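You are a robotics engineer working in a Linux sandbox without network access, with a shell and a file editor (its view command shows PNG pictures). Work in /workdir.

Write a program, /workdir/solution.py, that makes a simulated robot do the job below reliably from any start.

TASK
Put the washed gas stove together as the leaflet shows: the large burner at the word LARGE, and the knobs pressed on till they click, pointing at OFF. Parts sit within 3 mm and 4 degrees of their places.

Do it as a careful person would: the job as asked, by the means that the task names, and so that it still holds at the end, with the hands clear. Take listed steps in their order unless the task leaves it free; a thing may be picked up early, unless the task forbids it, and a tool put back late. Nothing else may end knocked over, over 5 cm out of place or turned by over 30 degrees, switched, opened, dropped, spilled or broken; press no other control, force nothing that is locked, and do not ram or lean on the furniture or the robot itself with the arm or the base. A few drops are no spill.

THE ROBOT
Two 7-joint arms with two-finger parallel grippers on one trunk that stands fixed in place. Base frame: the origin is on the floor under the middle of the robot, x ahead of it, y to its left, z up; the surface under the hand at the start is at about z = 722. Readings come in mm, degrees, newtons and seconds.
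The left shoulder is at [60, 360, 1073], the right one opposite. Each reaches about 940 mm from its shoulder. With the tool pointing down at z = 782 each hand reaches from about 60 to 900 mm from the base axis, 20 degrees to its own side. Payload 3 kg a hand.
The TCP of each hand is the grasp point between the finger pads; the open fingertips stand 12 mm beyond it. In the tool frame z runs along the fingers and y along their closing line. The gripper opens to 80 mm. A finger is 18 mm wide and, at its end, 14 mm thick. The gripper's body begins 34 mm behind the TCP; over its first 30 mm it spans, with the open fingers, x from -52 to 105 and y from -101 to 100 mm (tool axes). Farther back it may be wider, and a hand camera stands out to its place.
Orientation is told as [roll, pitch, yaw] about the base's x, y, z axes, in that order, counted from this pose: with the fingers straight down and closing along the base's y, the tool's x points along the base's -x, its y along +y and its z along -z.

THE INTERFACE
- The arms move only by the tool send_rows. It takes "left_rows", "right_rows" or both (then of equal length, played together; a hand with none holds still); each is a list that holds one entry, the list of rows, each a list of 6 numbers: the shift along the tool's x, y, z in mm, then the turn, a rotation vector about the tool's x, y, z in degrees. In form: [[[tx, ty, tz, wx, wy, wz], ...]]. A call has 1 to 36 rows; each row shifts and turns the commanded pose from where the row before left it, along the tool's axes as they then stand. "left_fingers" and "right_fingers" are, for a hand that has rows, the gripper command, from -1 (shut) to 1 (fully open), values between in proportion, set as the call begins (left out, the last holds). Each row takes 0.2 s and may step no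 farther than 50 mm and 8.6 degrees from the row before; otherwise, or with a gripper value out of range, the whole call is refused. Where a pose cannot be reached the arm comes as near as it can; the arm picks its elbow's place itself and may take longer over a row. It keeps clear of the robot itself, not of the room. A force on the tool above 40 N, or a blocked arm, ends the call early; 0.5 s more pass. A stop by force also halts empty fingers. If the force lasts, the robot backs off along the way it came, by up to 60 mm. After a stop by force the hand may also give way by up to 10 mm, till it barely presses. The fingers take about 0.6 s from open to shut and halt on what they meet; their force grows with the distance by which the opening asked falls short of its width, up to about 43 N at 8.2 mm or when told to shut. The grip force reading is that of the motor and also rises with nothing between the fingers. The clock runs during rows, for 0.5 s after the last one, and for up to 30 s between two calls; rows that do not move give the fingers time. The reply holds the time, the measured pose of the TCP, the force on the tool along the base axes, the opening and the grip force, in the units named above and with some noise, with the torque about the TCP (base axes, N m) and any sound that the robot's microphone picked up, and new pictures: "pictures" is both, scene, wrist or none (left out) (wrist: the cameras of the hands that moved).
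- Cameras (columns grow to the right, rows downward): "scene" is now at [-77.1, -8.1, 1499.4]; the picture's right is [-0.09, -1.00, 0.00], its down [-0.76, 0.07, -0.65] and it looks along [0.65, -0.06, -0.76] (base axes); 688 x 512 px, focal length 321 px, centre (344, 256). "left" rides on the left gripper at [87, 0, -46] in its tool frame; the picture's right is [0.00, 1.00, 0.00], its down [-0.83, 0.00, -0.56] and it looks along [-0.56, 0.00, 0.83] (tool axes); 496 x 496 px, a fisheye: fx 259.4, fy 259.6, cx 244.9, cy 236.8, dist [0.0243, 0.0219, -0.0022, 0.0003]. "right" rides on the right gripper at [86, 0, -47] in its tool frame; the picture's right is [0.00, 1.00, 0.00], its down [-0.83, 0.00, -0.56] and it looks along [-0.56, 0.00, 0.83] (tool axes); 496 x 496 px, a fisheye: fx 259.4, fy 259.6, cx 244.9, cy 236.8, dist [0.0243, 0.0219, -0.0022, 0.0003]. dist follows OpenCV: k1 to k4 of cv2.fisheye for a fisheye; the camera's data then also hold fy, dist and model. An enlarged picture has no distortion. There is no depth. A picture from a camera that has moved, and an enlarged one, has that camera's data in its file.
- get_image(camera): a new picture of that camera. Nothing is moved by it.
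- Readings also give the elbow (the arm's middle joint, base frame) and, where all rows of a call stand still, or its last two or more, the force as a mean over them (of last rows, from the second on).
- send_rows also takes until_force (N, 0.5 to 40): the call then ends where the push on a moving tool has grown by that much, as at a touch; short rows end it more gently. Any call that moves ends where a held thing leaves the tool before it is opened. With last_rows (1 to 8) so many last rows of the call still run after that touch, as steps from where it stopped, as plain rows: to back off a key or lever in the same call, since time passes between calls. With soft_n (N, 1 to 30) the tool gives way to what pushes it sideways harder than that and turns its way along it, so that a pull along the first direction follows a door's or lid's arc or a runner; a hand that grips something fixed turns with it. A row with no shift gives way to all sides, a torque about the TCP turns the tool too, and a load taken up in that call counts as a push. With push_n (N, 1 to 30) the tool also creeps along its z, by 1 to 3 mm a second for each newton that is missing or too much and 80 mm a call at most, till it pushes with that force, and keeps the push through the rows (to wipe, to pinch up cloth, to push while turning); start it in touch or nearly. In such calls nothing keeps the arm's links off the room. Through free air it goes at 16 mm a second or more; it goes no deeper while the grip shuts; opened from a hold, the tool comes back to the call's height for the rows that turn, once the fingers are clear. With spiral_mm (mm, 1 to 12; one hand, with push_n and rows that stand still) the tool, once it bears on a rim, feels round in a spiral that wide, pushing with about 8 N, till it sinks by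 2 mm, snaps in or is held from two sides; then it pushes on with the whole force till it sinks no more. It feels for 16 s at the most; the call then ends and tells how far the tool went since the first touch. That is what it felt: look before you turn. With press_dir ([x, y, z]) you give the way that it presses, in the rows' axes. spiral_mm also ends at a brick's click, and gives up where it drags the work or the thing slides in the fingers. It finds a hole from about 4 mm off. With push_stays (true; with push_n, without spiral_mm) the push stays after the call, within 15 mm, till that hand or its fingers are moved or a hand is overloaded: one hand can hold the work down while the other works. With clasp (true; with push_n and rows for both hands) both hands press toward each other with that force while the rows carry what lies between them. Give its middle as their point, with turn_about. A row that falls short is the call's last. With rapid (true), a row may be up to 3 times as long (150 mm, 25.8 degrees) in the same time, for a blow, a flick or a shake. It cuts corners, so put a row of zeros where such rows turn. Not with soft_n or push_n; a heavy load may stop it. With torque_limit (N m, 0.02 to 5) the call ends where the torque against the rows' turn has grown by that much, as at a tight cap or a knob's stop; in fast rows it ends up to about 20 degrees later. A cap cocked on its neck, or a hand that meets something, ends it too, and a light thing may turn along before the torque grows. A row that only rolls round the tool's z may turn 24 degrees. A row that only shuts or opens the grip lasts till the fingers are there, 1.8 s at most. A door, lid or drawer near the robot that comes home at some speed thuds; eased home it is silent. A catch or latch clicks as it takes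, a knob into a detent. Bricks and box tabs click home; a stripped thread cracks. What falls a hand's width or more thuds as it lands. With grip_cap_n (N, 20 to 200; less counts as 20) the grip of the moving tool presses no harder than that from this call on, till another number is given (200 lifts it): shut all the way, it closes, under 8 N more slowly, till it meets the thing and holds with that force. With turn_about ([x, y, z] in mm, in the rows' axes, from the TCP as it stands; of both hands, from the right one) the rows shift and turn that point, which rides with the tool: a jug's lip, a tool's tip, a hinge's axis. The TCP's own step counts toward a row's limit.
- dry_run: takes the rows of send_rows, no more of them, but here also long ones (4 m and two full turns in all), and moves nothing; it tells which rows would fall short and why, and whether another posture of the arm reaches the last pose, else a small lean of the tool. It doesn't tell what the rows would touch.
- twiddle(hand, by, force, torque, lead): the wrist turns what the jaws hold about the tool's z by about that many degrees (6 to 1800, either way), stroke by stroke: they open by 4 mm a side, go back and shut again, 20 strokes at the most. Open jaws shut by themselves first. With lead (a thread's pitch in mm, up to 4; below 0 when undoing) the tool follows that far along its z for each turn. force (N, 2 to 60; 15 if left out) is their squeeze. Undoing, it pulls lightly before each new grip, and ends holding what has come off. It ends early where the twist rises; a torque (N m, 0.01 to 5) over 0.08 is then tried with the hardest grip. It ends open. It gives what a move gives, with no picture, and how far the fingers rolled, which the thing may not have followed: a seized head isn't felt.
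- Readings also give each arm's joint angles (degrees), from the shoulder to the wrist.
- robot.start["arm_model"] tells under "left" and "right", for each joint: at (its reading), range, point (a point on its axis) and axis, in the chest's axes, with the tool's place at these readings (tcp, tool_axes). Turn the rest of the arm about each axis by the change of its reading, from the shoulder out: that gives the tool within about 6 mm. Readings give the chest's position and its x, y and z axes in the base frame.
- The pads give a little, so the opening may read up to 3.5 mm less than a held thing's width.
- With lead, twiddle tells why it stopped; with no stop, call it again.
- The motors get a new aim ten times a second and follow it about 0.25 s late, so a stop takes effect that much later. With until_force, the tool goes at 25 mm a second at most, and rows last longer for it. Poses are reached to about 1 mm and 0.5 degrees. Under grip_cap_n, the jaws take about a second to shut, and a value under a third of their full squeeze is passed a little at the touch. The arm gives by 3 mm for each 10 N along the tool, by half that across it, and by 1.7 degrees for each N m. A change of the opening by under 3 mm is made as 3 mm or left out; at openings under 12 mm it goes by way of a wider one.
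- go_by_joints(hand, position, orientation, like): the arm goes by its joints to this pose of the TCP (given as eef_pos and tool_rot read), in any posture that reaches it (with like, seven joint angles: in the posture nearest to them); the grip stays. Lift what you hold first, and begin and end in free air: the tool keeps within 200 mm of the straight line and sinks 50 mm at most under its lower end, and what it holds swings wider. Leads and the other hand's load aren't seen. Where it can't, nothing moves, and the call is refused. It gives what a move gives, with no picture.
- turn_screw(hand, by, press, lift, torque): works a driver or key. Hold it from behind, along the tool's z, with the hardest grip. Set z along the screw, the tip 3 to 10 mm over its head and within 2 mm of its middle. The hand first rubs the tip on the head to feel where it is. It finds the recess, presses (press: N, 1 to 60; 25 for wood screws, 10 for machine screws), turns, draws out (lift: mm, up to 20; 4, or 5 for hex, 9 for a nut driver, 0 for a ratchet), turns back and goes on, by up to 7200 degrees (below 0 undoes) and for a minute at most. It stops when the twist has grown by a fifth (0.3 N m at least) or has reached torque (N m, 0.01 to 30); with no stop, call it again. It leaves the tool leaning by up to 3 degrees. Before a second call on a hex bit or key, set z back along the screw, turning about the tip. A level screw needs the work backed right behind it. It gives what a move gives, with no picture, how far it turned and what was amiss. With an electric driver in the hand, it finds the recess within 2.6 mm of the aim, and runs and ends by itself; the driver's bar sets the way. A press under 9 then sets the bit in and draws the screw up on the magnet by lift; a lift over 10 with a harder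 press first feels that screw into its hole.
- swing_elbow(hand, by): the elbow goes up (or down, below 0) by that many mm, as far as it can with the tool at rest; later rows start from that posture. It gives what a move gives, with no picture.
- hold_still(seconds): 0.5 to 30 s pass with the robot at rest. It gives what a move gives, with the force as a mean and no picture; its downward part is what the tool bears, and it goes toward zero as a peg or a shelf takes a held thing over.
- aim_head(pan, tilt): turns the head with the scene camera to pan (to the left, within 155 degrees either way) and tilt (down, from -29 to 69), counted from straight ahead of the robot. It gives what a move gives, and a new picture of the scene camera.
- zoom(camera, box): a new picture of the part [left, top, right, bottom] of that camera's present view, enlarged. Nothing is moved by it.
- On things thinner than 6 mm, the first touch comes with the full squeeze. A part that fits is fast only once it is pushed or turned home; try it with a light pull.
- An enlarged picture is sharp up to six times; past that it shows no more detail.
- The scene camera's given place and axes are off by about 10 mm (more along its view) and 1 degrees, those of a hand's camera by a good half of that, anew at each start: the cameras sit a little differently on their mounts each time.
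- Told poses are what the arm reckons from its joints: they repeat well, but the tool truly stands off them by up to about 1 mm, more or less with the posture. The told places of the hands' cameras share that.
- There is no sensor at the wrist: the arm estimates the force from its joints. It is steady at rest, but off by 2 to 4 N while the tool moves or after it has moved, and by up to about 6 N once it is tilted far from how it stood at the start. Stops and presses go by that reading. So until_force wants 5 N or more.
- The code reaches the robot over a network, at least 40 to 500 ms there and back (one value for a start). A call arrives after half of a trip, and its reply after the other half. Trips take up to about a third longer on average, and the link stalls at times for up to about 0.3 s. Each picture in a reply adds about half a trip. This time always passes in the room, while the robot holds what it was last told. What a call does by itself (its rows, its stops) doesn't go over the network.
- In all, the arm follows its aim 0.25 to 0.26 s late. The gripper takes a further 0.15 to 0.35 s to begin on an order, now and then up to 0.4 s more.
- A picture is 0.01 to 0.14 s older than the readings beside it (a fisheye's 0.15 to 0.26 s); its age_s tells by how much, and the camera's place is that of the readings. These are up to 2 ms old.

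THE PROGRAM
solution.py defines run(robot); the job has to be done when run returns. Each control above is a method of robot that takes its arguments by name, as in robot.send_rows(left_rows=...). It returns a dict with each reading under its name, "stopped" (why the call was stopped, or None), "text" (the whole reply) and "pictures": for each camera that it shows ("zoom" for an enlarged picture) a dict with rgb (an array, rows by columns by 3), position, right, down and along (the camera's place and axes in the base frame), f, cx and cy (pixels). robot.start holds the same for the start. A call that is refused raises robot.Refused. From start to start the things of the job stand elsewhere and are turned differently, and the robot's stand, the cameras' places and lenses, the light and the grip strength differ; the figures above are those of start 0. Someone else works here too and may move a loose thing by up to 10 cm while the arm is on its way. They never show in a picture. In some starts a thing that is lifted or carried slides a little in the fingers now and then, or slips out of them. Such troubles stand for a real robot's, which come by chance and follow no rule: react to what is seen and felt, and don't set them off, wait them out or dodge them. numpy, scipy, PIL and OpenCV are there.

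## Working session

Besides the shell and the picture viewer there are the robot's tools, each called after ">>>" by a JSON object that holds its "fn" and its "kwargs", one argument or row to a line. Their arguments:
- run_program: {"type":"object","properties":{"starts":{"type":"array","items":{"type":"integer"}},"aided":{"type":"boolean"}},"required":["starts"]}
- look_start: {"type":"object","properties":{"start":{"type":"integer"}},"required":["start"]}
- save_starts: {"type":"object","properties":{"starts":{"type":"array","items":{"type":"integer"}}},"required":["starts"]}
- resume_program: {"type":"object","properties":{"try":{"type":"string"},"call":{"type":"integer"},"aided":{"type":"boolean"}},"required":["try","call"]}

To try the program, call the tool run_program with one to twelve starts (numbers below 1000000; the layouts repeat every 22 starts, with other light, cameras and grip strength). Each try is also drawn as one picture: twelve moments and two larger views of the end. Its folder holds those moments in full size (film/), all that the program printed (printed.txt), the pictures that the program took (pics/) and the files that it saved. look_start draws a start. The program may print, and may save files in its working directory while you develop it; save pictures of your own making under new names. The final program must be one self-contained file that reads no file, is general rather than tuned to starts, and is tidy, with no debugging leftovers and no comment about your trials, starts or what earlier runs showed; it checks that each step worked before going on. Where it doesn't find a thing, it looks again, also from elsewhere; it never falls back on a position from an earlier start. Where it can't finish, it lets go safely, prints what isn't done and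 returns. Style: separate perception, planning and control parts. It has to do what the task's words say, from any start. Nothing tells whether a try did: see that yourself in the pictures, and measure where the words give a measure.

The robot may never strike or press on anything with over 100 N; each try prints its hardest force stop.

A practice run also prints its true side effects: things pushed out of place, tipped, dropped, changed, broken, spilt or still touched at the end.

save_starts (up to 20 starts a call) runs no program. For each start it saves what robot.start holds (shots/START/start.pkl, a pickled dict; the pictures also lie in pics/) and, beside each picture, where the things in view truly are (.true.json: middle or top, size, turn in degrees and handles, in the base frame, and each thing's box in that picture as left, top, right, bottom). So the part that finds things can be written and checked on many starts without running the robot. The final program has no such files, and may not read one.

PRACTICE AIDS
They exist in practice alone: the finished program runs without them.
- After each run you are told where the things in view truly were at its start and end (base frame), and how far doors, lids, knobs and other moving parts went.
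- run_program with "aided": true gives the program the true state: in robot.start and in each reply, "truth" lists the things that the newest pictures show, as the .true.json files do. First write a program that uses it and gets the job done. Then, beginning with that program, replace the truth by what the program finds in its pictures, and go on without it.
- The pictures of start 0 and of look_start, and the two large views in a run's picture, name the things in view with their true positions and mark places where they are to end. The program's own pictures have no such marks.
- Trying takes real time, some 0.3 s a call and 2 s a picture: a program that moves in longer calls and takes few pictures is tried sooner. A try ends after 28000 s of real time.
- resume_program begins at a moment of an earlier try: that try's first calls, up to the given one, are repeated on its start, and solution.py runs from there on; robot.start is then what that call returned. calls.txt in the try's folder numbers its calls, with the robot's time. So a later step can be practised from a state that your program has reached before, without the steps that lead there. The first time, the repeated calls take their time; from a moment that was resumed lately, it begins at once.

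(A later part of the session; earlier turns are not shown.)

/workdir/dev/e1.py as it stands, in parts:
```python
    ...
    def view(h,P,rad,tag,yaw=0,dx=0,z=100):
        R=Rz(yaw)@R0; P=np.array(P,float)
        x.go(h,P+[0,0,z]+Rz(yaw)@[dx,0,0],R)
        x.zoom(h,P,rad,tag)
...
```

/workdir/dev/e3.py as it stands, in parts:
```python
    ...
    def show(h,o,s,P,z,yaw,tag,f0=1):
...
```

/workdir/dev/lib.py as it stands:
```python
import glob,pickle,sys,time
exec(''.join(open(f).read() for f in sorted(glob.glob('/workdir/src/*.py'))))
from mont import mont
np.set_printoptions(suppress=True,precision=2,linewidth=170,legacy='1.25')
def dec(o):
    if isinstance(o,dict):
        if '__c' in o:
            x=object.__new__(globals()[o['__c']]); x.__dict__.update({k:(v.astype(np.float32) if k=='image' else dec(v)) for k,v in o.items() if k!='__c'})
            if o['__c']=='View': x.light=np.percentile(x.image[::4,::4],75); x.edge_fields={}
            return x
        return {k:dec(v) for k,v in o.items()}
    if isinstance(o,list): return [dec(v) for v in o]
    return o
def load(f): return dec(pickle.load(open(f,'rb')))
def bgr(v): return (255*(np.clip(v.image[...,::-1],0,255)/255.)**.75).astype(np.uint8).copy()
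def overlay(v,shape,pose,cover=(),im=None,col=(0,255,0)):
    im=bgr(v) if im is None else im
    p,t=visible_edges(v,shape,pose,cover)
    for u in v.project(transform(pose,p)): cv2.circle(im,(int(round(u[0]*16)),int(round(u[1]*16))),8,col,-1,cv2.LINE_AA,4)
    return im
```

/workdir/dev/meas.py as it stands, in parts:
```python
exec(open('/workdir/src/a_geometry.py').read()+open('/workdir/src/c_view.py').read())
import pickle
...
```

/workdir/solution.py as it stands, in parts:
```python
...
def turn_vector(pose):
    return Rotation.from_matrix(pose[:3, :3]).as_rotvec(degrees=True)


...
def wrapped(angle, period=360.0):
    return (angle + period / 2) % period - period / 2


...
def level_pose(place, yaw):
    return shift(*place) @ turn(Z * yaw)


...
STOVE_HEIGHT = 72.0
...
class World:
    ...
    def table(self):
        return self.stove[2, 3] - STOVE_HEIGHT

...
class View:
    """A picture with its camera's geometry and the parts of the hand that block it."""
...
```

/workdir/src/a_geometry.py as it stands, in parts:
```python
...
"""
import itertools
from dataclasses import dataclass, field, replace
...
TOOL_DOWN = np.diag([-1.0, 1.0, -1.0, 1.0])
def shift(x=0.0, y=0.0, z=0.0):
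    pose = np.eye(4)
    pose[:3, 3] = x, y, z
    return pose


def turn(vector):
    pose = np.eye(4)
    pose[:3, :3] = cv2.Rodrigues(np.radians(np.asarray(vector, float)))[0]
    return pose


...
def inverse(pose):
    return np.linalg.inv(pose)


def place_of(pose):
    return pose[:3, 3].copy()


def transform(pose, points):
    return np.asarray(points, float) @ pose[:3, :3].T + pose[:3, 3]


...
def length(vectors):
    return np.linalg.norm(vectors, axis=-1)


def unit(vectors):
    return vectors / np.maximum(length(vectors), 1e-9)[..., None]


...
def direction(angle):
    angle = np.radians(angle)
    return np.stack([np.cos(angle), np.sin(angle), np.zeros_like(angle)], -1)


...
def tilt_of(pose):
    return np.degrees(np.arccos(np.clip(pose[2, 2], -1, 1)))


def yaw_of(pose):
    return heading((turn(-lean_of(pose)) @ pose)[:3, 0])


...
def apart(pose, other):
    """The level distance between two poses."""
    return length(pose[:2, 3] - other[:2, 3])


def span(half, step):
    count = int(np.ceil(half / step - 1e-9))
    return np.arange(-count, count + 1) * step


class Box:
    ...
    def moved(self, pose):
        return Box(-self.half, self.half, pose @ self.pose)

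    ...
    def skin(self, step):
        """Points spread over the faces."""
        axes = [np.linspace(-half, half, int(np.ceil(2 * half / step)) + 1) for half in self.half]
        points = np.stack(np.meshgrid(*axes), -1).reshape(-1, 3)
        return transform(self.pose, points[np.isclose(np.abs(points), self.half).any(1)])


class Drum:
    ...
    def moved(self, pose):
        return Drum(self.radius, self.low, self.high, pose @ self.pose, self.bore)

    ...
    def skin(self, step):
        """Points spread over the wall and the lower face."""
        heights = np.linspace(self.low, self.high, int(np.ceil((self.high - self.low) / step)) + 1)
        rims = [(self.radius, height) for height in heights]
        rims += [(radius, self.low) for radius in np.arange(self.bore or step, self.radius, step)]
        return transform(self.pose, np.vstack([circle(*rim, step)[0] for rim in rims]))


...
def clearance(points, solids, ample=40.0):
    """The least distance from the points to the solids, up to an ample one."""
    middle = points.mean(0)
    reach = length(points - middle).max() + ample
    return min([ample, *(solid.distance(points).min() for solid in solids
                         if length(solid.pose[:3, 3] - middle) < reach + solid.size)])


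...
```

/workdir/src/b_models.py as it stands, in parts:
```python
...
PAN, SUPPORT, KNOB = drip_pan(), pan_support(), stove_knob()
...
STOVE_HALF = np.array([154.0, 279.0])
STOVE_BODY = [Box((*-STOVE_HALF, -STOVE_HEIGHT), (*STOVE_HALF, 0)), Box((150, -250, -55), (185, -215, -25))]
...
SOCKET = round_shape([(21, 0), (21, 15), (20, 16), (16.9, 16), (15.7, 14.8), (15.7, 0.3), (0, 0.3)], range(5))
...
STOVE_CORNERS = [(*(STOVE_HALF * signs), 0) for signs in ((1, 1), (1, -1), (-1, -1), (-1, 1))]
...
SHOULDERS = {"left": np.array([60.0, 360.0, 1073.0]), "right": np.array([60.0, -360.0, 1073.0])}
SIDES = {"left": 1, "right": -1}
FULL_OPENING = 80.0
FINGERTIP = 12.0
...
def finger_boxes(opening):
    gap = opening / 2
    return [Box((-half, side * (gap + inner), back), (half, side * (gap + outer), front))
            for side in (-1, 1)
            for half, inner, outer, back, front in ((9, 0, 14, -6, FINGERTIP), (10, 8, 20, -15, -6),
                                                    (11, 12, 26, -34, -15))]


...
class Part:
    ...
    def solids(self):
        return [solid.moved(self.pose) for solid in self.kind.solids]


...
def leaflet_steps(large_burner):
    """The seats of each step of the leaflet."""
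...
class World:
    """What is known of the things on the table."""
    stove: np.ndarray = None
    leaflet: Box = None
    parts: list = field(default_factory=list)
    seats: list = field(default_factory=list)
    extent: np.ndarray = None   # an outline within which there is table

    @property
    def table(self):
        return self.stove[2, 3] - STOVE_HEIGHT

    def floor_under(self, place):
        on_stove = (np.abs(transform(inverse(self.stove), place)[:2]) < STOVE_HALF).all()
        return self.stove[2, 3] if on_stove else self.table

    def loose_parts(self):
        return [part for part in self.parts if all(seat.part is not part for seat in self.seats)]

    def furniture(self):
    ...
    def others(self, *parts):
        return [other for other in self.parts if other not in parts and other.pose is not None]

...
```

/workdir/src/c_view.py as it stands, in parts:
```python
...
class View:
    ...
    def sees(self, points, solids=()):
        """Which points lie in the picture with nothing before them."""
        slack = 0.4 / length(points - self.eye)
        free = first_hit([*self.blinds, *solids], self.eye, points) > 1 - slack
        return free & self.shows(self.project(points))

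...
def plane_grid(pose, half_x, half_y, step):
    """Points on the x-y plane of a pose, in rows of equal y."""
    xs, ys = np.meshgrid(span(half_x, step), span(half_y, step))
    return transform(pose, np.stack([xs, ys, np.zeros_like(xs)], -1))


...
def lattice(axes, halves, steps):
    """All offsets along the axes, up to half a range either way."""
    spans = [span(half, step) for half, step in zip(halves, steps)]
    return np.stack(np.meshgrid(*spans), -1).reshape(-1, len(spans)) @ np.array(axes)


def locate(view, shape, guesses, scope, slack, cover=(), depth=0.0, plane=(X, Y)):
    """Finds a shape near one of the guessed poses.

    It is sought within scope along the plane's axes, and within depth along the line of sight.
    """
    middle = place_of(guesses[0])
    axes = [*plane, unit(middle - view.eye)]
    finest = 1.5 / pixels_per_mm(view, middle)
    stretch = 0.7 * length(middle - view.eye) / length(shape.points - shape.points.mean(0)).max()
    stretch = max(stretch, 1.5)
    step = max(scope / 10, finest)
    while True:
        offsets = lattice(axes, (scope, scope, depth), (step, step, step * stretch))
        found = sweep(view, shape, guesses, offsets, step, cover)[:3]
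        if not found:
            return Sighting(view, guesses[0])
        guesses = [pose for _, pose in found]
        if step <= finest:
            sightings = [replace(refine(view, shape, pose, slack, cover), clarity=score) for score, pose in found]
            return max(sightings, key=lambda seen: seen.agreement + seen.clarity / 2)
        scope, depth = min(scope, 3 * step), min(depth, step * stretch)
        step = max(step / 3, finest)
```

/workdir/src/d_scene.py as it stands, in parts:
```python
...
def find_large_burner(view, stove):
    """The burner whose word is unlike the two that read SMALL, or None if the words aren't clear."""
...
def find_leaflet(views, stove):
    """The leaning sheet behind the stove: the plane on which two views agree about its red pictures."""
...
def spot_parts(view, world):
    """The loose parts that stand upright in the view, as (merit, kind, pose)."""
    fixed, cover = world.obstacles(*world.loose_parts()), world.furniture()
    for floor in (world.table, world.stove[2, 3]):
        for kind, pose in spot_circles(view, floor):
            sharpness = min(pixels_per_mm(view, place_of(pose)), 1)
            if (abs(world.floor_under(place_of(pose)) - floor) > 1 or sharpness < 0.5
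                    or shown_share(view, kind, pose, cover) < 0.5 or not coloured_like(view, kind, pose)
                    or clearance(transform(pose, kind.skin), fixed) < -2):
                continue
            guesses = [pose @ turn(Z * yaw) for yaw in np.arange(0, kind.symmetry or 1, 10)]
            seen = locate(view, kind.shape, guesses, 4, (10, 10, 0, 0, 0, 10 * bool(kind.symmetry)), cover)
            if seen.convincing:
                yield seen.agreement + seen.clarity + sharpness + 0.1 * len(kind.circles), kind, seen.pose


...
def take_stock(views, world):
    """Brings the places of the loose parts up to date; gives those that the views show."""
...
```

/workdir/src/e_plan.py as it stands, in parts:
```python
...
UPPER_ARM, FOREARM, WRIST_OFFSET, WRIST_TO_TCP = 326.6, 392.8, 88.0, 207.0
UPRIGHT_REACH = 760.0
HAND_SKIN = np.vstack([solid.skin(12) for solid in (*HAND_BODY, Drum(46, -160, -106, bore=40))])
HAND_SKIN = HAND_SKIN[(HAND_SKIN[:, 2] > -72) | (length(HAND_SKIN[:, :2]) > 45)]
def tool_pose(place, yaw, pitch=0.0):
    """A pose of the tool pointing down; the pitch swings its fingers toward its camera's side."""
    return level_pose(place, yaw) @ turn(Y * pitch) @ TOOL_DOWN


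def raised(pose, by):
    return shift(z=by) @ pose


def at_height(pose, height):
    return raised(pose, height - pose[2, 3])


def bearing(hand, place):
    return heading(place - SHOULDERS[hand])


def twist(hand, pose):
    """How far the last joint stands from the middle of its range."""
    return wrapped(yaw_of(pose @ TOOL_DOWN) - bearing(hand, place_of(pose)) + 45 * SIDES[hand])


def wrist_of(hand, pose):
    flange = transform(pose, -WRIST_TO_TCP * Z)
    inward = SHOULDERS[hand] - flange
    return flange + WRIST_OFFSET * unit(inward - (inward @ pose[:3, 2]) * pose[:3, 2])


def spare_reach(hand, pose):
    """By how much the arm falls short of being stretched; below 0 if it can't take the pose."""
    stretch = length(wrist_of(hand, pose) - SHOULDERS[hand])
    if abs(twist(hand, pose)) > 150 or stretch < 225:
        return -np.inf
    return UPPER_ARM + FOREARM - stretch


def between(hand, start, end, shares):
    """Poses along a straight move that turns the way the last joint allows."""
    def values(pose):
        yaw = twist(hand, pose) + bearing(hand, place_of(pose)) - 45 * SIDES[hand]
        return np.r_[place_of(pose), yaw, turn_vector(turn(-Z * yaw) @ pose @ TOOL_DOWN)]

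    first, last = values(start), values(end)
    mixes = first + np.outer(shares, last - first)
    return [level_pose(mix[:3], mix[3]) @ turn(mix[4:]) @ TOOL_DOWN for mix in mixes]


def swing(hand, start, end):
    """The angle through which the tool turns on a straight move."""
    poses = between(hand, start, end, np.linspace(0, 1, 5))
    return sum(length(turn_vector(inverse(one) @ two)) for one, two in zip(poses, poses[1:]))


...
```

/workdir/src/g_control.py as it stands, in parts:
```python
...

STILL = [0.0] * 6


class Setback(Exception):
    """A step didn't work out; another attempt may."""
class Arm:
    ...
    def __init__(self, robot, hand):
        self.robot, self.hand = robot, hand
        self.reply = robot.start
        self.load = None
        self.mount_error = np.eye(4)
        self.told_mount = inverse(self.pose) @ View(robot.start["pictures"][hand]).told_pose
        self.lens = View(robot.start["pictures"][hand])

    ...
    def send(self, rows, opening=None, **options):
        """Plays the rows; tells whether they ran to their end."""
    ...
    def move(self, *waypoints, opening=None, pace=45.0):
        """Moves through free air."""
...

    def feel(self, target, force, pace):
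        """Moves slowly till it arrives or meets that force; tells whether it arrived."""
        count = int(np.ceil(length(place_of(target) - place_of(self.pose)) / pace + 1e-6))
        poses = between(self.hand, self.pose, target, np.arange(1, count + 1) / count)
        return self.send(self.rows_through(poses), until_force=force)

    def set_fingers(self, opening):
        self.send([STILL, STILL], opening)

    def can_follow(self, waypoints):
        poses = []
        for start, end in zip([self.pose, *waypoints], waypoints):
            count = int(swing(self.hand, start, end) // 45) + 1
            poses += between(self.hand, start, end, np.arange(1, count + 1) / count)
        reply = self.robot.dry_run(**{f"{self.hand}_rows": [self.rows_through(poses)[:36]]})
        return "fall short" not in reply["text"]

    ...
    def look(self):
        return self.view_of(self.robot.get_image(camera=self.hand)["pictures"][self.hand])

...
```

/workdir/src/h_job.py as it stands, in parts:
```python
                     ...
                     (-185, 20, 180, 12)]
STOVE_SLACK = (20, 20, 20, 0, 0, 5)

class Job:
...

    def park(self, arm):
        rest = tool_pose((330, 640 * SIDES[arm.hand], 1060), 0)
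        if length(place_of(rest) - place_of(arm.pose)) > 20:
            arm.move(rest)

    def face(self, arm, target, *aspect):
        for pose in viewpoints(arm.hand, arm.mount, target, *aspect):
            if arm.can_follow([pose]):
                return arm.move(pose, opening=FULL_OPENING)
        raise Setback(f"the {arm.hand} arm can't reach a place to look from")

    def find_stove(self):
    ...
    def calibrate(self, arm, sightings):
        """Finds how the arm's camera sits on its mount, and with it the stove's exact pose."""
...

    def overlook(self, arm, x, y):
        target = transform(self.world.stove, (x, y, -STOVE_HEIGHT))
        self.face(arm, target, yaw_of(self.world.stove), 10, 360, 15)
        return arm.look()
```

```bash
cd /workdir && python - <<'EOF'
p='src/c_view.py'; s=open(p).read()
s=s.replace('''    @property
    def convincing(self):
        return self.agreement > 0.42 and self.clarity > 0.25
''','''    @property
    def merit(self):
        return self.agreement + self.clarity
''').replace("key=lambda seen: seen.agreement + seen.clarity / 2)","key=lambda seen: seen.merit)")
open(p,'w').write(s)
p='src/d_scene.py'; s=open(p).read()
s=s.replace("if seen.convincing:","if seen.merit > 1.0:").replace("yield seen.agreement + seen.clarity + sharpness","yield seen.merit + sharpness")
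s+='''def fit_held(view, kind, tool, hold):
    """Fits a part in the fingers, where it may have slid along the pads and turned between them."""
    pose = tool @ inverse(hold)
    closing = tool[:3, 1]
    plane = closing, unit(np.cross(closing, place_of(pose) - view.eye))
    shape = kind.shape.moved(inverse(hold))
    best = None
    for scope, swivel in ((3, 4), (14, 36)):
        guesses = [tool @ turn(Y * angle) for angle in span(swivel, 4)]
        seen = locate(view, shape, guesses, scope, (3, 1, 3, 1, 5, 1), depth=scope, plane=plane)
        best = seen if best is None or seen.merit > best.merit else best
        if best.merit > 1.15:
            break
    return replace(best, pose=best.pose @ inverse(hold))


def fit_guide(view, world, seat, held):
    """Fits the thing that guides a part into its seat; gives the seat's pose by it."""
    pose = world.stove @ seat.guide_local
    cover = [solid.moved(held.pose) for solid in held.kind.shape.solids]
    if seat.guide is SOCKET or seat.kind is SUPPORT:
        cover += world.cover(pose, held)
    seen = locate(view, seat.guide, [pose], 4, (3, 3, 0.2, 0, 0, 0), cover)
    return replace(seen, pose=seen.pose @ inverse(seat.guide_local) @ seat.local)


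def fit_resting(view, world, part):
    """Fits a part near its last pose; it may have come to rest askew."""
    kind, cover = part.kind, world.cover(part.pose, part)
    slack = (3, 3, 1, 2, 2, 5 * bool(kind.symmetry))
    seen = locate(view, kind.shape, [part.pose], 4, slack, cover)
    if seen.merit > 1.1:
        return seen
    guesses = [part.pose @ turn(lean) for lean in lattice((X, Y), (12, 12), (6, 6))]
    return max(seen, locate(view, kind.shape, guesses, 14, slack, cover, depth=12), key=lambda one: one.merit)


'''
open(p,'w').write(s)

p='src/e_plan.py'; s=open(p).read()
s=s.replace("UPRIGHT_REACH = 760.0\n","ARM_RADIUS = 52.0\nEASY_REACH = 330.0, 750.0\nPITCHES = 0, 12, 22, 30, 36, 42\nCARRY_MARGIN = 18.0\n")
s=s.replace('''    mixes = first + np.outer(shares, last - first)
''','''    mixes = first + np.outer(shares, last - first)
    shoulder = SHOULDERS[hand][:2]
    nearest = min(EASY_REACH[0], length(first[:2] - shoulder), length(last[:2] - shoulder))
    outward = mixes[:, :2] - shoulder
    mixes[:, :2] = shoulder + unit(outward) * np.maximum(length(outward), nearest)[:, None]
''').replace('"""Poses along a straight move that turns the way the last joint allows."""','"""Poses along a straight move that skirts the shoulder and turns the way the last joint allows."""')
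s+='''def in_the_open(world, hand, pose):
    """The pose shifted to where the hand can turn: within easy reach, and away from the leaflet."""
    distance = length((place_of(pose) - SHOULDERS[hand])[:2])
    pose = shift(*direction(bearing(hand, place_of(pose))) * (np.clip(distance, *EASY_REACH) - distance)) @ pose
    behind = max(transform(inverse(world.stove), place_of(pose))[0] - 210, 0)
    return shift(*-behind * world.stove[:3, 0]) @ pose


def route(world, hand, start, end, height):
    """Waypoints from start to end that keep the tool at least at this height while it travels."""
    first, last = (at_height(pose, max(pose[2, 3], height)) for pose in (start, end))
    detour = [in_the_open(world, hand, pose) for pose in (first, last)] if swing(hand, first, last) > 6 else []
    waypoints = [end]
    for pose in reversed([first, *detour, last]):
        if not any(np.allclose(pose[:3, :3], other[:3, :3], atol=0.02)
                   and length(place_of(pose) - place_of(other)) < 6 for other in (start, waypoints[0])):
            waypoints.insert(0, pose)
    return waypoints


@dataclass
class Plan:
    """How one hand takes a part to its seat, or to a place from which it can get there."""
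    hand: str
    part: Part
    hold: np.ndarray            # the tool's pose in the part's frame
    opening: float              # of the fingers as they come down; shut, they serve as a hook
    cost: float
    goal: np.ndarray = None
    seat: Seat = None
    dragged: bool = False


def finger_drop(pitch):
    """How far the lowest corner of the fingers lies under the TCP."""
    return direction(pitch)[:2] @ (FINGERTIP, 9)


def carrying_holds(kind, pitch, outward):
    height = Z * (kind.grip_floor + finger_drop(pitch))
    if kind is SUPPORT:
        return [tool_pose(direction(prong) * 48 + height, prong + flip, pitch)
                for prong in range(0, 360, 90) for flip in (0, 180)]
    return [tool_pose(height, yaw, pitch) for yaw in ((0, 180) if kind is KNOB else outward + np.arange(0, 360, 15))]


def dragging_holds(kind, pitch, outward):
    """Holds for a part that lies too far out: inside the near rim, or by the near side."""
    if kind in (PAN, SUPPORT):
        places = [direction(outward + 180 + aside) * (kind.radius - 28) + Z * 4.5 for aside in span(30, 15)]
    else:
        places = [direction(outward + 180) * kind.radius * share + Z * kind.grip_floor
                  for share in (0.3, 0.5, 0.7, 0.85, 1.0)]
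    return [tool_pose(place + Z * finger_drop(pitch), outward + 180, pitch) for place in places]


@functools.cache
def finger_skin(opening):
    return np.vstack([box.skin(5) for box in finger_boxes(opening)])


def awkwardness(world, hand, tool, opening, obstacles, own):
    """What speaks against a pose of the tool at a part; infinite if it is out of reach or would touch something."""
    spare = min(spare_reach(hand, raised(tool, by)) for by in (0, 140))
    pitch = tilt_of(tool @ TOOL_DOWN)
    sideways = abs(np.cross(direction(bearing(hand, place_of(tool))), tool[:3, 2])[2])
    if spare < 1.5 or sideways > 0.42:
        return np.inf
    fingers = clearance(transform(tool, finger_skin(opening)), obstacles, 10)
    if fingers < -1:
        return np.inf
    wrist = wrist_of(hand, tool)
    arm = wrist + np.outer((0, 60, 120, 180), unit(SHOULDERS[hand] - wrist))
    body = transform(tool, HAND_SKIN)
    room = min(clearance(body, obstacles + own, 20), body[:, 2].min() - world.table,
               clearance(arm, obstacles, ARM_RADIUS + 20) - ARM_RADIUS)
    if room < 6:
        return np.inf
    return (pitch + 30 * sideways + max(25 - spare, 0) + 2 * (20 - room) + 2 * (10 - fingers)
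            + abs(twist(hand, tool)) / 25)


def pickups(world, part, holds, hooked=False):
    """The ways to get at a part with one of these holds, the best first."""
    opening = 0.0 if hooked else min(part.kind.grip_width + 18, FULL_OPENING)
    obstacles, own, plans = world.obstacles(part), part.solids(), []
    for hand in SIDES:
        outward = bearing(hand, place_of(part.pose)) - yaw_of(part.pose)
        for pitch in PITCHES:
            options = [Plan(hand, part, hold, opening,
                            awkwardness(world, hand, part.pose @ hold, opening, obstacles, own))
                       for hold in holds(part.kind, pitch, outward)]
            options = sorted((plan for plan in options if plan.cost < np.inf), key=lambda plan: plan.cost)
            plans += options[:4 if part.kind.symmetry else 2]
    return sorted(plans, key=lambda plan: plan.cost)


def delivery(world, plan, pose, obstacles):
    """The plan with its goal at this pose, turned as suits the hand best."""
    kind = plan.part.kind
    own = Part(kind, pose).solids()
    goals = [pose @ turn(Z * yaw) for yaw in np.arange(0, 360, kind.symmetry or 20)]
    costs = [awkwardness(world, plan.hand, goal @ plan.hold, plan.opening, obstacles, own)
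             + abs(twist(plan.hand, goal @ plan.hold) - twist(plan.hand, plan.part.pose @ plan.hold)) / 40
             if spare_reach(plan.hand, goal @ plan.hold) > 10 else np.inf for goal in goals]
    return replace(plan, cost=plan.cost + min(costs), goal=goals[np.argmin(costs)])


def direct_plans(world, options, seat):
    """The best ways to take a part to a seat in one go."""
    plans = []
    for option in options:
        if len(plans) >= 2 and option.cost > plans[0].cost:
            break
        plan = delivery(world, option, world.stove @ seat.local, world.obstacles(option.part))
        if plan.cost < np.inf:
            plans = sorted([*plans, replace(plan, seat=seat)], key=lambda one: one.cost)
    return plans


def free_spots(world, part):
    """Poses on the table or on the stove's top where the part can stand with room around it."""
    kind, obstacles = part.kind, world.obstacles(part)
    for place in plane_grid(world.stove, 300, 660, 30).reshape(-1, 3):
        place[2] = world.floor_under(place)
        if place[2] > world.table:
            inside = (STOVE_HALF - np.abs(transform(inverse(world.stove), place)[:2])).min() - 8
            near = obstacles[len(STOVE_BODY):]
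        else:
            inside, near = cv2.pointPolygonTest(world.extent, place[:2], True), obstacles
        if inside > kind.radius and clearance(place[None] + 5 * Z, near, 200) > kind.radius + 20:
            yield shift(*place)


def relay_plans(world, options, seat):
    """Ways to set a part down where the other hand, or a better hold, can take it on to the seat."""
    if not options:
        return
    part, target = options[0].part, world.stove @ seat.local
    shoulders = [SHOULDERS[options[0].hand], SHOULDERS["left" if target[1, 3] > 0 else "right"]]

    def stretch(spot):
        return max(abs(length((place_of(spot) - shoulder)[:2]) - 550) for shoulder in shoulders)

    for spot in sorted(free_spots(world, part), key=stretch)[:60:3]:
        ahead = replace(world, parts=world.others(part))
        if direct_plans(ahead, pickups(ahead, Part(part.kind, spot), carrying_holds), seat):
            plans = [delivery(world, option, spot, ahead.obstacles()) for option in options[:6]]
            yield from sorted((plan for plan in plans if plan.cost < np.inf), key=lambda plan: plan.cost)[:2]


def dragging_plans(world, part):
    """Ways to pull a part over the table toward a hand that can't lift it where it lies."""
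    kind, obstacles, plans = part.kind, world.obstacles(part), []
    for plan in pickups(world, part, dragging_holds, hooked=kind in (PAN, SUPPORT)):
        inward = -direction(bearing(plan.hand, place_of(part.pose)))
        for distance in np.arange(20, 140, 10):
            goal = shift(*inward * distance) @ part.pose
            cost = awkwardness(world, plan.hand, goal @ plan.hold, plan.opening, obstacles, [])
            if cost == np.inf or clearance(transform(goal, kind.skin), obstacles) < 12:
                break
            off_centre = length(plan.hold[:2, 3])
            plans.append(replace(plan, cost=plan.cost + cost + 2 * off_centre - distance / 2, goal=goal, dragged=True))
    return sorted(plans, key=lambda plan: plan.cost)


def next_moves(world, seats):
    """Plans that bring the step forward, the best first."""
    parts = [part for part in world.loose_parts() if not part.lost and any(seat.kind is part.kind for seat in seats)]
    options = {part: pickups(world, part, carrying_holds) for part in parts}
    pairs = {(part, seat): direct_plans(world, options[part], seat)
             for part in parts for seat in seats if seat.kind is part.kind}

    def cost(pair):
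        if pair not in pairs:
            return 2000
        return pairs[pair][0].cost if pairs[pair] else 400

    matchings = [list(zip(order, places)) for order in itertools.permutations(parts)
                 for places in itertools.permutations(seats)]
    matching = min(matchings, key=lambda matching: sum(map(cost, matching)))
    matching = sorted((pair for pair in matching if pair in pairs), key=cost)
    for pair in matching:
        yield from pairs[pair][:3]
    for part, seat in matching:
        yield from itertools.islice(relay_plans(world, options[part], seat), 4)
    for part, _ in matching:
        yield from dragging_plans(world, part)[:40:8]


def sighting_pose(world, plan, lens, mount, height):
    """A pose near the seat from which the camera sees both the held part and what guides it."""
    above = at_height(plan.goal, height)
    if plan.seat is None:
        return above @ plan.hold
    aside = -unit((above @ plan.hold)[:3, 0] * (1, 1, 0))
    guide = transform(world.stove @ plan.seat.guide_local, plan.seat.guide.points)
    obstacles, shares = world.obstacles(plan.part), {}
    for distance in range(0, 130, 10):
        pose = shift(*aside * distance) @ above
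        if distance and awkwardness(world, plan.hand, pose @ plan.hold, plan.opening, obstacles, []) == np.inf:
            break
        lens.pose = pose @ plan.hold @ mount
        shares[distance] = lens.sees(guide, plan.part.kind.shape.moved(pose).solids).mean() - distance / 250
    return shift(*aside * max(shares, key=shares.get)) @ above @ plan.hold


'''
open(p,'w').write(s)
p='src/a_geometry.py'; s=open(p).read()
s=s.replace("import itertools","import functools\nimport itertools")
open(p,'w').write(s)
p='src/b_models.py'; s=open(p).read()
s=s.replace('''    def floor_under(''','''    def top(self, *parts):
        """The height of the tallest thing, the leaflet and the given parts aside."""
        return max([self.stove[2, 3] + 16, *(part.pose[2, 3] + part.kind.height for part in self.others(*parts))])

    def floor_under(''')
open(p,'w').write(s)
EOF
cd dev && cat > plansim.py <<'EOF'
from lib import *
import json
def outline(W):
    pts=np.vstack([transform(p.pose,p.kind.skin) for p in W.others()]+[transform(W.stove,STOVE_CORNERS)])
    return cv2.convexHull(pts[:,:2].astype(np.float32))
def sim(W,steps,tag):
    out=[]; t=time.time(); W.extent=outline(W)
    for step in steps:
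        for it in range(9):
            seats=[s for s in step if s.part is None]
            if not seats: break
            plan=next(next_moves(W,seats),None)
            if plan is None: out.append('FAIL'); break
            out.append(f"{plan.hand[0].upper()}{tilt_of(plan.hold@TOOL_DOWN):.0f}"+(plan.seat.name[0] if plan.seat else f'drag{apart(plan.goal,plan.part.pose):.0f}' if plan.dragged else 'relay')+(f'({plan.cost:.0f})' if plan.cost>90 else ''))
            plan.part.pose=plan.goal
            if plan.seat: plan.seat.part=plan.part
        out.append('|')
    print(tag,' '.join(out),f'{time.time()-t:.0f}s',flush=True)
if __name__=='__main__':
  for f in sorted(glob.glob('/workdir/runs/01[23]*/survey.pkl')):
    d=load(f); W=World(d['stove']); W.leaflet=find_leaflet([d['views'][0],d['views'][3]],d['stove'])
    steps=leaflet_steps(0); W.seats=sum(steps,[]); W.parts=[Part(s.kind) for s in W.seats]; take_stock(d['views'],W)
    sim(W,steps,f[18:26])
EOF
python plansim.py
```

```text
start0/s L0r L0l L0m | L0l L0r L12m | R0r R0l R36m(127) | L0r L0m L0l | R0r R0m R0l | R0m R0l R0r | 8s
start1/s L0l R0r L12m | L0l L12m R12r | R12r R22l R30m(102) | L0l L12m L0relay R0r | R0m R0l R30r(100) | R0r R0m R0l | 8s
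start13/ L0m L0l L12r | L0l L0m L0r | L0m L0l L22r | L0r L0m L0l | L0m R0r L0l | L0l R0r R0m | 9s
start14/ L0l L0r L30drag60(157) L22m | L30l L30drag50(123) L22m FAIL | R0m R0r R12l | L0m L0l L12r | R0r R0m R0l | R0l R0r R0m | 6s
start15/ L0l L0m L36drag130(137) L12r | L12l L30drag20(142) L30r FAIL | R0m R12r R22l | L0l L0m L12r | R0r R0m R0l | R0l R0m R0r | 6s
start2/s L0r L0m L0l | L0l L0m L0r | L0l L0m L42r(139) | L0r L0l L0m | R0m L0l R0r | R0m R0r R0l | 7s
start8/s L0r L0m R0l | L0r L0l R0m | R0r R0m R0l | L0r L0m L22l | R0r R0m R0l | R0r R0m R0l | 9s
```

```bash
cd /workdir && python - <<'EOF'
p='src/g_control.py'; s=open(p).read()
s=s.replace("        self.load = None\n","")
s=s.replace('''    def feel(self, target, force, pace):
        """Moves slowly till it arrives or meets that force; tells whether it arrived."""''','''    def feel(self, target, force, pace):
        """Moves slowly till it arrives or meets that force; tells whether it arrived."""''')
s+='''class Fitter:
    """Carries out one plan: takes the part, carries it and sets it down."""

    def __init__(self, arm, world, plan):
        self.arm, self.world, self.plan = arm, world, plan
        self.part, self.kind = plan.part, plan.part.kind
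        self.hold = plan.hold
        self.origin = plan.part.pose

    def holding(self):
        return abs(self.arm.opening - self.kind.grip_width + 1) < 3

    def reach_down(self):
        if not self.arm.feel(self.part.pose @ self.hold, 10, 5):
            raise Setback(f"the hand met something on its way down to the {self.kind.name}")

    def take(self):
        self.reach_down()
        self.arm.set_fingers(0)
        if not self.holding():
            raise Setback(f"the fingers missed the {self.kind.name}")

    def drag(self):
        self.reach_down()
        self.arm.set_fingers(0)
        if not self.arm.feel(self.plan.goal @ self.hold, 12, 5):
            raise Setback(f"the {self.kind.name} wouldn't slide nearer")
        self.part.pose = self.plan.goal
        self.let_go()

    def carry(self):
        arm, world = self.arm, self.world
        height = world.top(self.part) + CARRY_MARGIN
        pose = sighting_pose(world, self.plan, arm.lens, arm.mount, height)
        arm.move(*route(world, arm.hand, arm.pose, pose, pose[2, 3]))
        if not self.holding():
            raise Setback(f"the {self.kind.name} slipped out of the fingers")

    def aim(self):
        """Sees how the part sits in the fingers, and gives the pose that it is to take."""
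        view, seat = self.arm.look(), self.plan.seat
        held = fit_held(view, self.kind, self.arm.pose, self.hold)
        if held.merit < 0.7:
            raise Setback(f"the {self.kind.name} can't be made out in the fingers")
        self.part.pose, self.hold = held.pose, inverse(held.pose) @ self.arm.pose
        goal = self.plan.goal
        if seat:
            guide = fit_guide(view, self.world, seat, self.part)
            if guide.merit < 0.7:
                raise Setback(f"the place for the {self.kind.name} at the {seat.name} isn't clear")
            goal = level_pose(place_of(guide.pose), yaw_of(goal))
        return goal

    def lower(self, goal):
        """Lowers the part into its place; gives how far above it the part got stuck."""
        arm, tool = self.arm, goal @ self.hold
        arm.move(at_height(tool, arm.pose[2, 3]), raised(tool, self.kind.engagement + 8), pace=20)
        arm.feel(raised(tool, 0.5), 8, 3)
        return arm.pose[2, 3] - tool[2, 3]

    def press_home(self, goal):
        self.arm.send([STILL] * 10, push_n=30)
        return self.arm.pose[2, 3] - (goal @ self.hold)[2, 3]

    def set_down(self):
        sighting = self.arm.pose
        for _ in range(3):
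            goal = self.aim()
            excess = self.lower(goal)
            if self.kind is KNOB and self.plan.seat and excess < 10:
                excess = self.press_home(goal)
            if excess < 2.5:
                self.part.pose = goal
                return self.let_go()
            self.arm.move(at_height(self.arm.pose, sighting[2, 3]), sighting, pace=20)
        raise Setback(f"the {self.kind.name} wouldn't go into its place")

    def let_go(self):
        self.arm.set_fingers(self.plan.opening)
        self.arm.move(raised(self.arm.pose, HOVER), pace=25)


'''
s=s.replace("STILL = [0.0] * 6\n","STILL = [0.0] * 6\nHOVER = 65.0\n")
open(p,'w').write(s)

p='src/h_job.py'; s=open(p).read()
a=s.index('    def overlook(self')
s=s[:a]+'''    def overlook(self, arm, target):
        self.face(arm, target, yaw_of(self.world.stove), 10, 360, 15)
        return arm.look()

    def survey(self, arm):
        return [self.overlook(arm, transform(self.world.stove, (x, y * SIDES[arm.hand], -STOVE_HEIGHT)))
                for x, y in SURVEY_TARGETS]

    def prepare(self):
        world, sightings, surveys, large = self.world, {}, [], None
        for arm in self.arms.values():
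            self.park(arm)
        self.find_stove()
        for hand in SIDES:
            arm = self.engage(hand)
            words = self.calibrate(arm, sightings)
            large = find_large_burner(words, world.stove) if large is None else large
            surveys.append(self.survey(arm))
        if large is None:
            raise Setback("the word LARGE wasn't found")
        self.steps = leaflet_steps(large)
        world.seats = sum(self.steps, [])
        world.parts = [Part(seat.kind) for seat in world.seats]
        world.leaflet = find_leaflet([views[0] for views in surveys], world.stove)
        take_stock(sum(surveys, []), world)
        corners = [transform(part.pose, part.kind.skin) for part in world.others()]
        corners = np.vstack([*corners, transform(world.stove, STOVE_CORNERS)])
        world.extent = cv2.convexHull(corners[:, :2].astype(np.float32))

    def seek(self, part):
        """Looks for a lost part, first where it last was and then all over the table."""
        if part.pose is not None:
            arm = self.engage("left" if part.pose[1, 3] > 0 else "right")
            take_stock([self.overlook(arm, np.r_[part.pose[:2, 3], self.world.table])], self.world)
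        for hand in SIDES:
            if part.lost:
                take_stock(self.survey(self.engage(hand)), self.world)

    def way_to(self, arm, pose, start=None):
        start = arm.pose if start is None else start
        return route(self.world, arm.hand, start, pose, self.world.top() + 45)

    def choose(self, seats):
        """The first plan that its arm can follow."""
        for plan in next_moves(self.world, seats):
            arm, grip = self.engage(plan.hand), plan.part.pose @ plan.hold
            onward = [plan.goal @ plan.hold] if plan.dragged else self.way_to(arm, plan.goal @ plan.hold, grip)
            if arm.can_follow(self.way_to(arm, grip) + onward):
                return plan
        raise Setback("no part of this step is within reach")

    def approach(self, plan):
        """Brings the hand over the part; tells whether the part still lies as planned."""
        arm, part, planned = self.arms[plan.hand], plan.part, plan.part.pose
        hover = raised(planned @ plan.hold, HOVER)
        arm.move(*self.way_to(arm, hover), opening=plan.opening)
        if part not in take_stock([arm.look()], self.world):
            part.lost = True
            return False
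        turned = wrapped(yaw_of(part.pose) - yaw_of(planned), part.kind.symmetry) if part.kind.symmetry else 0
        part.pose = level_pose(place_of(part.pose), yaw_of(planned) + turned)
        if apart(part.pose, planned) > 5 or abs(turned) > 6:
            return False
        arm.move(raised(part.pose @ plan.hold, HOVER))
        return True

    def advance(self, seats):
        for part in self.world.loose_parts():
            if part.lost and any(seat.kind is part.kind for seat in seats):
                self.seek(part)
        plan = self.choose(seats)
        if not self.approach(plan):
            return
        arm, part = self.arms[plan.hand], plan.part
        fitter = Fitter(arm, self.world, plan)
        if plan.dragged:
            return fitter.drag()
        try:
            fitter.take()
            fitter.carry()
            fitter.set_down()
        except Setback:
            if fitter.holding():
                raise RuntimeError("still holding")
            part.lost = True
            arm.set_fingers(plan.opening)
            raise
        if plan.seat:
            seen = fit_resting(arm.look(), self.world, part)
            if not sits_in(seen, self.world, plan.seat):
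                raise RuntimeError("not seated")
            plan.seat.part = part

    def do_step(self, step):
        for _ in range(14):
            seats = [seat for seat in step if seat.part is None and (seat.below is None or seat.below.part)]
            if not seats:
                return
            try:
                self.advance(seats)
            except Setback as setback:
                print(f"Setback: {setback}.")

    def run(self):
        self.prepare()
        for step in self.steps:
            self.do_step(step)
        for arm in self.arms.values():
            self.park(arm)


def run(robot):
    Job(robot).run()
'''
s=s.replace("STOVE_SLACK = (20","SURVEY_TARGETS = (300, 130), (330, 440), (10, 470)\nSTOVE_SLACK = (20")
s=s.replace('''    def park(self, arm):
        rest = tool_pose((330, 640 * SIDES[arm.hand], 1060), 0)
        if length(place_of(rest) - place_of(arm.pose)) > 20:
            arm.move(rest)
''','''    def rise(self, arm):
        """Waypoints that take a low hand up to where it is above everything."""
        if arm.pose[2, 3] > SAFE_HEIGHT - 30:
            return []
        lifted = at_height(arm.pose, max(arm.pose[2, 3], self.world.top() + 45))
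        return [lifted, at_height(in_the_open(self.world, arm.hand, lifted), SAFE_HEIGHT)]

    def park(self, arm):
        rest = tool_pose((330, 640 * SIDES[arm.hand], 1060), 0)
        if length(place_of(rest) - place_of(arm.pose)) > 20:
            arm.move(*self.way_to(arm, rest) if self.world.parts else [rest])

    def engage(self, hand):
        """The arm, with the other one out of its way."""
        self.park(self.arms["left" if hand == "right" else "right"])
        return self.arms[hand]
''')
a=s.index('    def rise(self'); b=s.index('    def park(self'); s=s[:a]+s[b:]
s=s.replace('''            if arm.can_follow([pose]):
                return arm.move(pose, opening=FULL_OPENING)''','''            way = self.way_to(arm, pose)
            if arm.can_follow(way):
                return arm.move(*way, opening=FULL_OPENING)''')
s=s.replace("arm.move(*self.way_to(arm, rest) if self.world.parts else [rest])","arm.move(*[rest] if self.world.stove is None else self.way_to(arm, rest))")
open(p,'w').write(s)

p='src/d_scene.py'; s=open(p).read()
s+='''def sits_in(seen, world, seat):
    miss = inverse(world.stove @ seat.local) @ seen.pose
    turned = wrapped(yaw_of(miss), seat.kind.symmetry) if seat.kind.symmetry else 0
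    return (seen.merit > 0.7 and length(miss[:2, 3]) < 3.5 and abs(miss[2, 3]) < 2.5
            and tilt_of(miss) < 3 and abs(turned) < 3)


'''
open(p,'w').write(s)
p='src/e_plan.py'; s=open(p).read()
s=s.replace('''    behind = max(transform(inverse(world.stove), place_of(pose))[0] - 210, 0)
    return shift(*-behind * world.stove[:3, 0]) @ pose''','''    back, _, height = transform(inverse(world.stove), place_of(pose))
    return shift(*-max(back - 210, 0) * world.stove[:3, 0]) @ pose if height < 220 else pose''')
open(p,'w').write(s)
EOF
cat > dev/trace.py <<'EOF'


import pickle, sys
np.set_printoptions(suppress=True,precision=1,linewidth=200,legacy='1.25')
_log=open('trace.txt','w'); _S={'t':0,'n':0,'pics':[],'truth':None}
def T(*a): print(f"{_S['t']:6.1f}",*a,file=_log,flush=True)
def _d(p): return f"{place_of(p)}{turn_vector(p)}"
class _R:
    def __init__(s,r): s.r=r; s.start=r.start; s.Refused=r.Refused
    def __getattr__(s,n):
        def f(**k):
            o=getattr(s.r,n)(**k); _S['t']=o.get('t',_S['t']); _S['truth']=o.get('truth',_S['truth'])
            if n in('send_rows','hold_still') or (n=='dry_run' and 'fall short' in o['text']):
                for l in o['text'].split('\n'):
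                    if l and not l.startswith(('t:','left_','right_','chest','head','left joints','right joints')): T('   >>',l[:260])
                if o.get('stopped') or 'push_n' in k:
                    h='left' if 'left_rows' in k else 'right'; T('   at',o[h+'_eef_pos'],o[h+'_tool_rot'],'F',o[h+'_wrist_force'],'o',o[h+'_opening'])
            return o
        return f
def _enc(o):
    if isinstance(o,dict): return {k:_enc(v) for k,v in o.items()}
    if isinstance(o,(list,tuple)): return [_enc(v) for v in o]
    if isinstance(o,Kind): return {'__k':o.name}
    if isinstance(o,World): return dict(__w=1,stove=o.stove,leaflet=_enc(o.leaflet),extent=o.extent,parts=[(p.kind.name,p.pose,p.lost) for p in o.parts],seats=[o.parts.index(s.part) if s.part else None for s in o.seats])
    if isinstance(o,View): return {'__c':'View',**_enc({k:v for k,v in o.__dict__.items() if k not in('image','edge_fields')})}
    if isinstance(o,Box): return {'__c':'Box',**o.__dict__}
    if isinstance(o,Part): return {'__p':_S['job'].world.parts.index(o)}
    if isinstance(o,Seat): return {'__s':_S['job'].world.seats.index(o)}
    return o
_vi=View.__init__
def _vinit(s,p,*a,**k): _vi(s,p,*a,**k); s.png=cv2.imencode('.png',np.asarray(p['rgb'],np.uint8))[1]
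View.__init__=_vinit
def _wrap(name,show):
    f=globals()[name]
    def g(*a):
        _S['pics'].append((name,_S['t'],_enc(a),_S['truth'])); i=len(_S['pics'])-1
        pre=[p.pose for p in _S['job'].world.parts]; r=f(*a); T(f'#{i}',name,show(r,pre,*a)); return r
    globals()[name]=g
_m=lambda r:f'{r.agreement:.2f}+{r.clarity:.2f}'
_wrap('fit_held',lambda r,pre,v,k,tool,hold:f'{_m(r)} {_d(inverse(tool)@r.pose@hold)}')
_wrap('fit_guide',lambda r,pre,v,w,s,h:f'{_m(r)} {place_of(r.pose)-place_of(w.stove@s.local)}')
_wrap('fit_resting',lambda r,pre,v,w,p,*a:f'{p.kind.name} {_m(r)} {_d(inverse(p.pose)@r.pose)}')
_wrap('take_stock',lambda r,pre,v,w,*a:f"{len(r)} seen; lost {[p.kind.name for p in w.parts if p.lost]} moved {[(p.kind.name,round(apart(p.pose,q))) for p,q in zip(w.parts,pre) if q is not None and apart(p.pose,q)>5]}")
_ch=Job.choose
def _choose(s,*a):
    p=_ch(s,*a); T('PLAN',p.hand,p.part.kind.name,place_of(p.part.pose),f'pitch {tilt_of(p.hold@TOOL_DOWN):.0f} cost {p.cost:.0f}',p.seat.name if p.seat else ('drag' if p.dragged else 'relay',place_of(p.goal))); return p
Job.choose=_choose
_ji=Job.__init__
def _jinit(s,r): _S['job']=s; _ji(s,r)
Job.__init__=_jinit
_si=Setback.__init__
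def _sinit(s,*a): _si(s,*a); T('SETBACK',*a)
Setback.__init__=_sinit
_run=run
def run(robot):
    try: _run(_R(robot))
    finally:
        w=_S['job'].world; T('stove',place_of(w.stove),round(yaw_of(w.stove),2))
        pickle.dump(_S['pics'],open('calls.pkl','wb'))
EOF
cat src/*.py dev/trace.py > solution.py; python -c "import solution"
```

```text
(no output)
```

>>> {"fn": "run_program", "kwargs": {
  "starts": [8,0],
  "aided": true
}}

```text
start 8: the program crashed; ended at 467 s after 202 calls; force stops 0; side effects: none; picture: runs/014_start8/film.png
truly, at the start (base frame, mm): drip pan middle [333.0, 297.0, 735.0], turned -90.0 degrees; large burner base middle [716.0, 189.0, 745.0], turned -90.0 degrees; large flame ring middle [711.0, -173.0, 737.0], turned -67.0 degrees; large burner cap middle [275.0, 452.0, 737.0], turned -39.0 degrees; pan support middle [370.0, -453.0, 759.0], turned -89.0 degrees; drip pan middle [518.0, 306.0, 735.0], turned -86.0 degrees; small burner base middle [715.0, 53.0, 745.0], turned -63.0 degrees; small flame ring middle [717.0, -269.0, 737.0], turned 166.0 degrees; small burner cap middle [460.0, 449.0, 737.0], turned -121.0 degrees; pan support middle [577.0, -466.0, 759.0], turned -85.0 degrees; drip pan middle [826.0, 336.0, 735.0], turned 16.0 degrees; small burner base middle [718.0, -69.0, 745.0], turned 22.0 degrees; small flame ring middle [725.0, -382.0, 737.0], turned 86.0 degrees; small burner cap middle [644.0, 357.0, 737.0], turned -159.0 degrees; pan support middle [803.0, -544.0, 759.0], turned 40.0 degrees; stove knob middle [375.0, -656.0, 743.0], turned 54.0 degrees
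truly, at the end (base frame, mm): drip pan middle [442.0, 118.0, 807.0], turned 132.0 degrees; large burner base middle [716.0, 189.0, 745.0], turned -90.0 degrees; large flame ring middle [711.0, -173.0, 737.0], turned -67.0 degrees; large burner cap middle [275.0, 452.0, 737.0], turned -39.0 degrees; pan support middle [370.0, -453.0, 759.0], turned -89.0 degrees; drip pan middle [534.0, -68.0, 807.0], turned -124.0 degrees; small burner base middle [715.0, 53.0, 745.0], turned -63.0 degrees; small flame ring middle [717.0, -269.0, 737.0], turned 166.0 degrees; small burner cap middle [460.0, 449.0, 737.0], turned -121.0 degrees; pan support middle [577.0, -466.0, 759.0], turned -85.0 degrees; drip pan middle [456.0, -262.0, 807.0], turned -42.0 degrees; small burner base middle [718.0, -69.0, 745.0], turned 22.0 degrees; small flame ring middle [725.0, -382.0, 737.0], turned 86.0 degrees; small burner cap middle [644.0, 357.0, 737.0], turned -159.0 degrees; pan support middle [803.0, -544.0, 759.0], turned 40.0 degrees; stove knob middle [375.0, -656.0, 743.0], turned 54.0 degrees
Setback: the right arm fell short of its aim.
Traceback (most recent call last):
  File "solution.py", line 1609, in run
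    try: _run(_R(robot))
         ~~~~^^^^^^^^^^^
  File "solution.py", line 1553, in run
    Job(robot).run()
    ~~~~~~~~~~~~~~^^
  File "solution.py", line 1547, in run
    self.do_step(step)
    ~~~~~~~~~~~~^^^^^^
  File "solution.py", line 1540, in do_step
    self.advance(seats)
    ~~~~~~~~~~~~^^^^^^^
  File "solution.py", line 1510, in advance
    self.seek(part)
    ~~~~~~~~~^^^^^^
  File "solution.py", line 1477, in seek
    take_stock(self.survey(self.engage(hand)), self.world)
                           ~~~~~~~~~~~^^^^^^
  File "solution.py", line 1387, in engage
    self.park(self.arms["left" if hand == "right" else "right"])
    ~~~~~~~~~^^^^^^^^^^^^^^^^^^^^^^^^^^^^^^^^^^^^^^^^^^^^^^^^^^^
  File "solution.py", line 1383, in park
    arm.move(*[rest] if self.world.stove is None else self.way_to(arm, rest))
    ~~~~~~~~^^^^^^^^^^^^^^^^^^^^^^^^^^^^^^^^^^^^^^^^^^^^^^^^^^^^^^^^^^^^^^^^^
  File "solution.py", line 1239, in move
    if not self.send(self.rows_through(poses) + [STILL], opening):
           ~~~~~~~~~^^^^^^^^^^^^^^^^^^^^^^^^^^^^^^^^^^^^^^^^^^^^^
  File "solution.py", line 1224, in send
    self.reply = self.robot.send_rows(**{f"{self.hand}_rows": [rows[first:first + 36]]}, **options)
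                 ~~~~~~~~~~~~~~~~~~~~^^^^^^^^^^^^^^^^^^^^^^^^^^^^^^^^^^^^^^^^^^^^^^^^^^^^^^^^^^^^^^
  File "solution.py", line 1565, in f
    o=getattr(s.r,n)(**k); _S['t']=o.get('t',_S['t']); _S['truth']=o.get('truth',_S['truth'])
Refused: row 6 steps farther than a row can; nothing moved

start 0: the program ran to its end; ended at 2059 s after 1086 calls; force stops 0; side effects: none; picture: runs/014_start0/film.png
truly, at the start (base frame, mm): drip pan middle [380.0, 336.0, 729.0], turned -90.0 degrees; large burner base middle [799.0, 230.0, 738.0], turned -93.0 degrees; large flame ring middle [763.0, -74.0, 730.0], turned 156.0 degrees; large burner cap middle [529.0, 562.0, 730.0], turned 88.0 degrees; pan support middle [400.0, -453.0, 753.0], turned -147.0 degrees; drip pan middle [591.0, 419.0, 729.0], turned -179.0 degrees; small burner base middle [793.0, 132.0, 738.0], turned -97.0 degrees; small flame ring middle [824.0, -206.0, 730.0], turned -114.0 degrees; small burner cap middle [436.0, 478.0, 730.0], turned -20.0 degrees; pan support middle [611.0, -476.0, 753.0], turned -78.0 degrees; drip pan middle [814.0, 434.0, 729.0], turned 16.0 degrees; small burner base middle [792.0, 39.0, 738.0], turned -96.0 degrees; small flame ring middle [921.0, -224.0, 730.0], turned -14.0 degrees; small burner cap middle [626.0, 600.0, 730.0], turned -106.0 degrees; pan support middle [810.0, -479.0, 753.0], turned -154.0 degrees; stove knob middle [364.0, -636.0, 736.0], turned -96.0 degrees
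truly, at the end (base frame, mm): drip pan middle [490.0, 149.0, 801.0], turned -108.0 degrees; large burner base middle [490.0, 150.0, 813.0], turned -130.0 degrees; large flame ring middle [491.0, 149.0, 832.0], turned 98.0 degrees; large burner cap middle [490.0, 149.0, 841.0], turned 30.0 degrees; pan support middle [400.0, -453.0, 753.0], turned -147.0 degrees; drip pan middle [583.0, -37.0, 801.0], turned 143.0 degrees; small burner base middle [505.0, -229.0, 813.0], turned -174.0 degrees; small flame ring middle [505.0, -230.0, 832.0], turned -112.0 degrees; small burner cap middle [436.0, 478.0, 730.0], turned -20.0 degrees; pan support middle [505.0, -229.0, 828.0], turned -88.0 degrees; drip pan middle [505.0, -229.0, 801.0], turned -41.0 degrees; small burner base middle [583.0, -37.0, 813.0], turned -115.0 degrees; small flame ring middle [939.0, -221.0, 730.0], turned -24.0 degrees; small burner cap middle [505.0, -229.0, 841.0], turned 177.0 degrees; pan support middle [490.0, 150.0, 828.0], turned -88.0 degrees; stove knob middle [405.0, -44.0, 810.0], turned -88.0 degrees
Setback: no part of this step is within reach.
Setback: no part of this step is within reach.
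Setback: no part of this step is within reach.
Setback: no part of this step is within reach.
Setback: no part of this step is within reach.
Setback: no part of this step is within reach.
Setback: no part of this step is within reach.
Setback: no part of this step is within reach.
Setback: no part of this step is within reach.
Setback: no part of this step is within reach.
Setback: the right arm fell short of its aim.
Setback: the right arm fell short of its aim.
Setback: the hand met something on its way down to the knob.
Setback: the right arm fell short of its aim.
Setback: no part of this step is within reach.
Setback: no part of this step is within reach.
Setback: no part of this step is within reach.
Setback: no part of this step is within reach.
Setback: no part of this step is within reach.
Setback: no part of this step is within reach.
Setback: no part of this step is within reach.
Setback: no part of this step is within reach.
Setback: no part of this step is within reach.
Setback: no part of this step is within reach.
```

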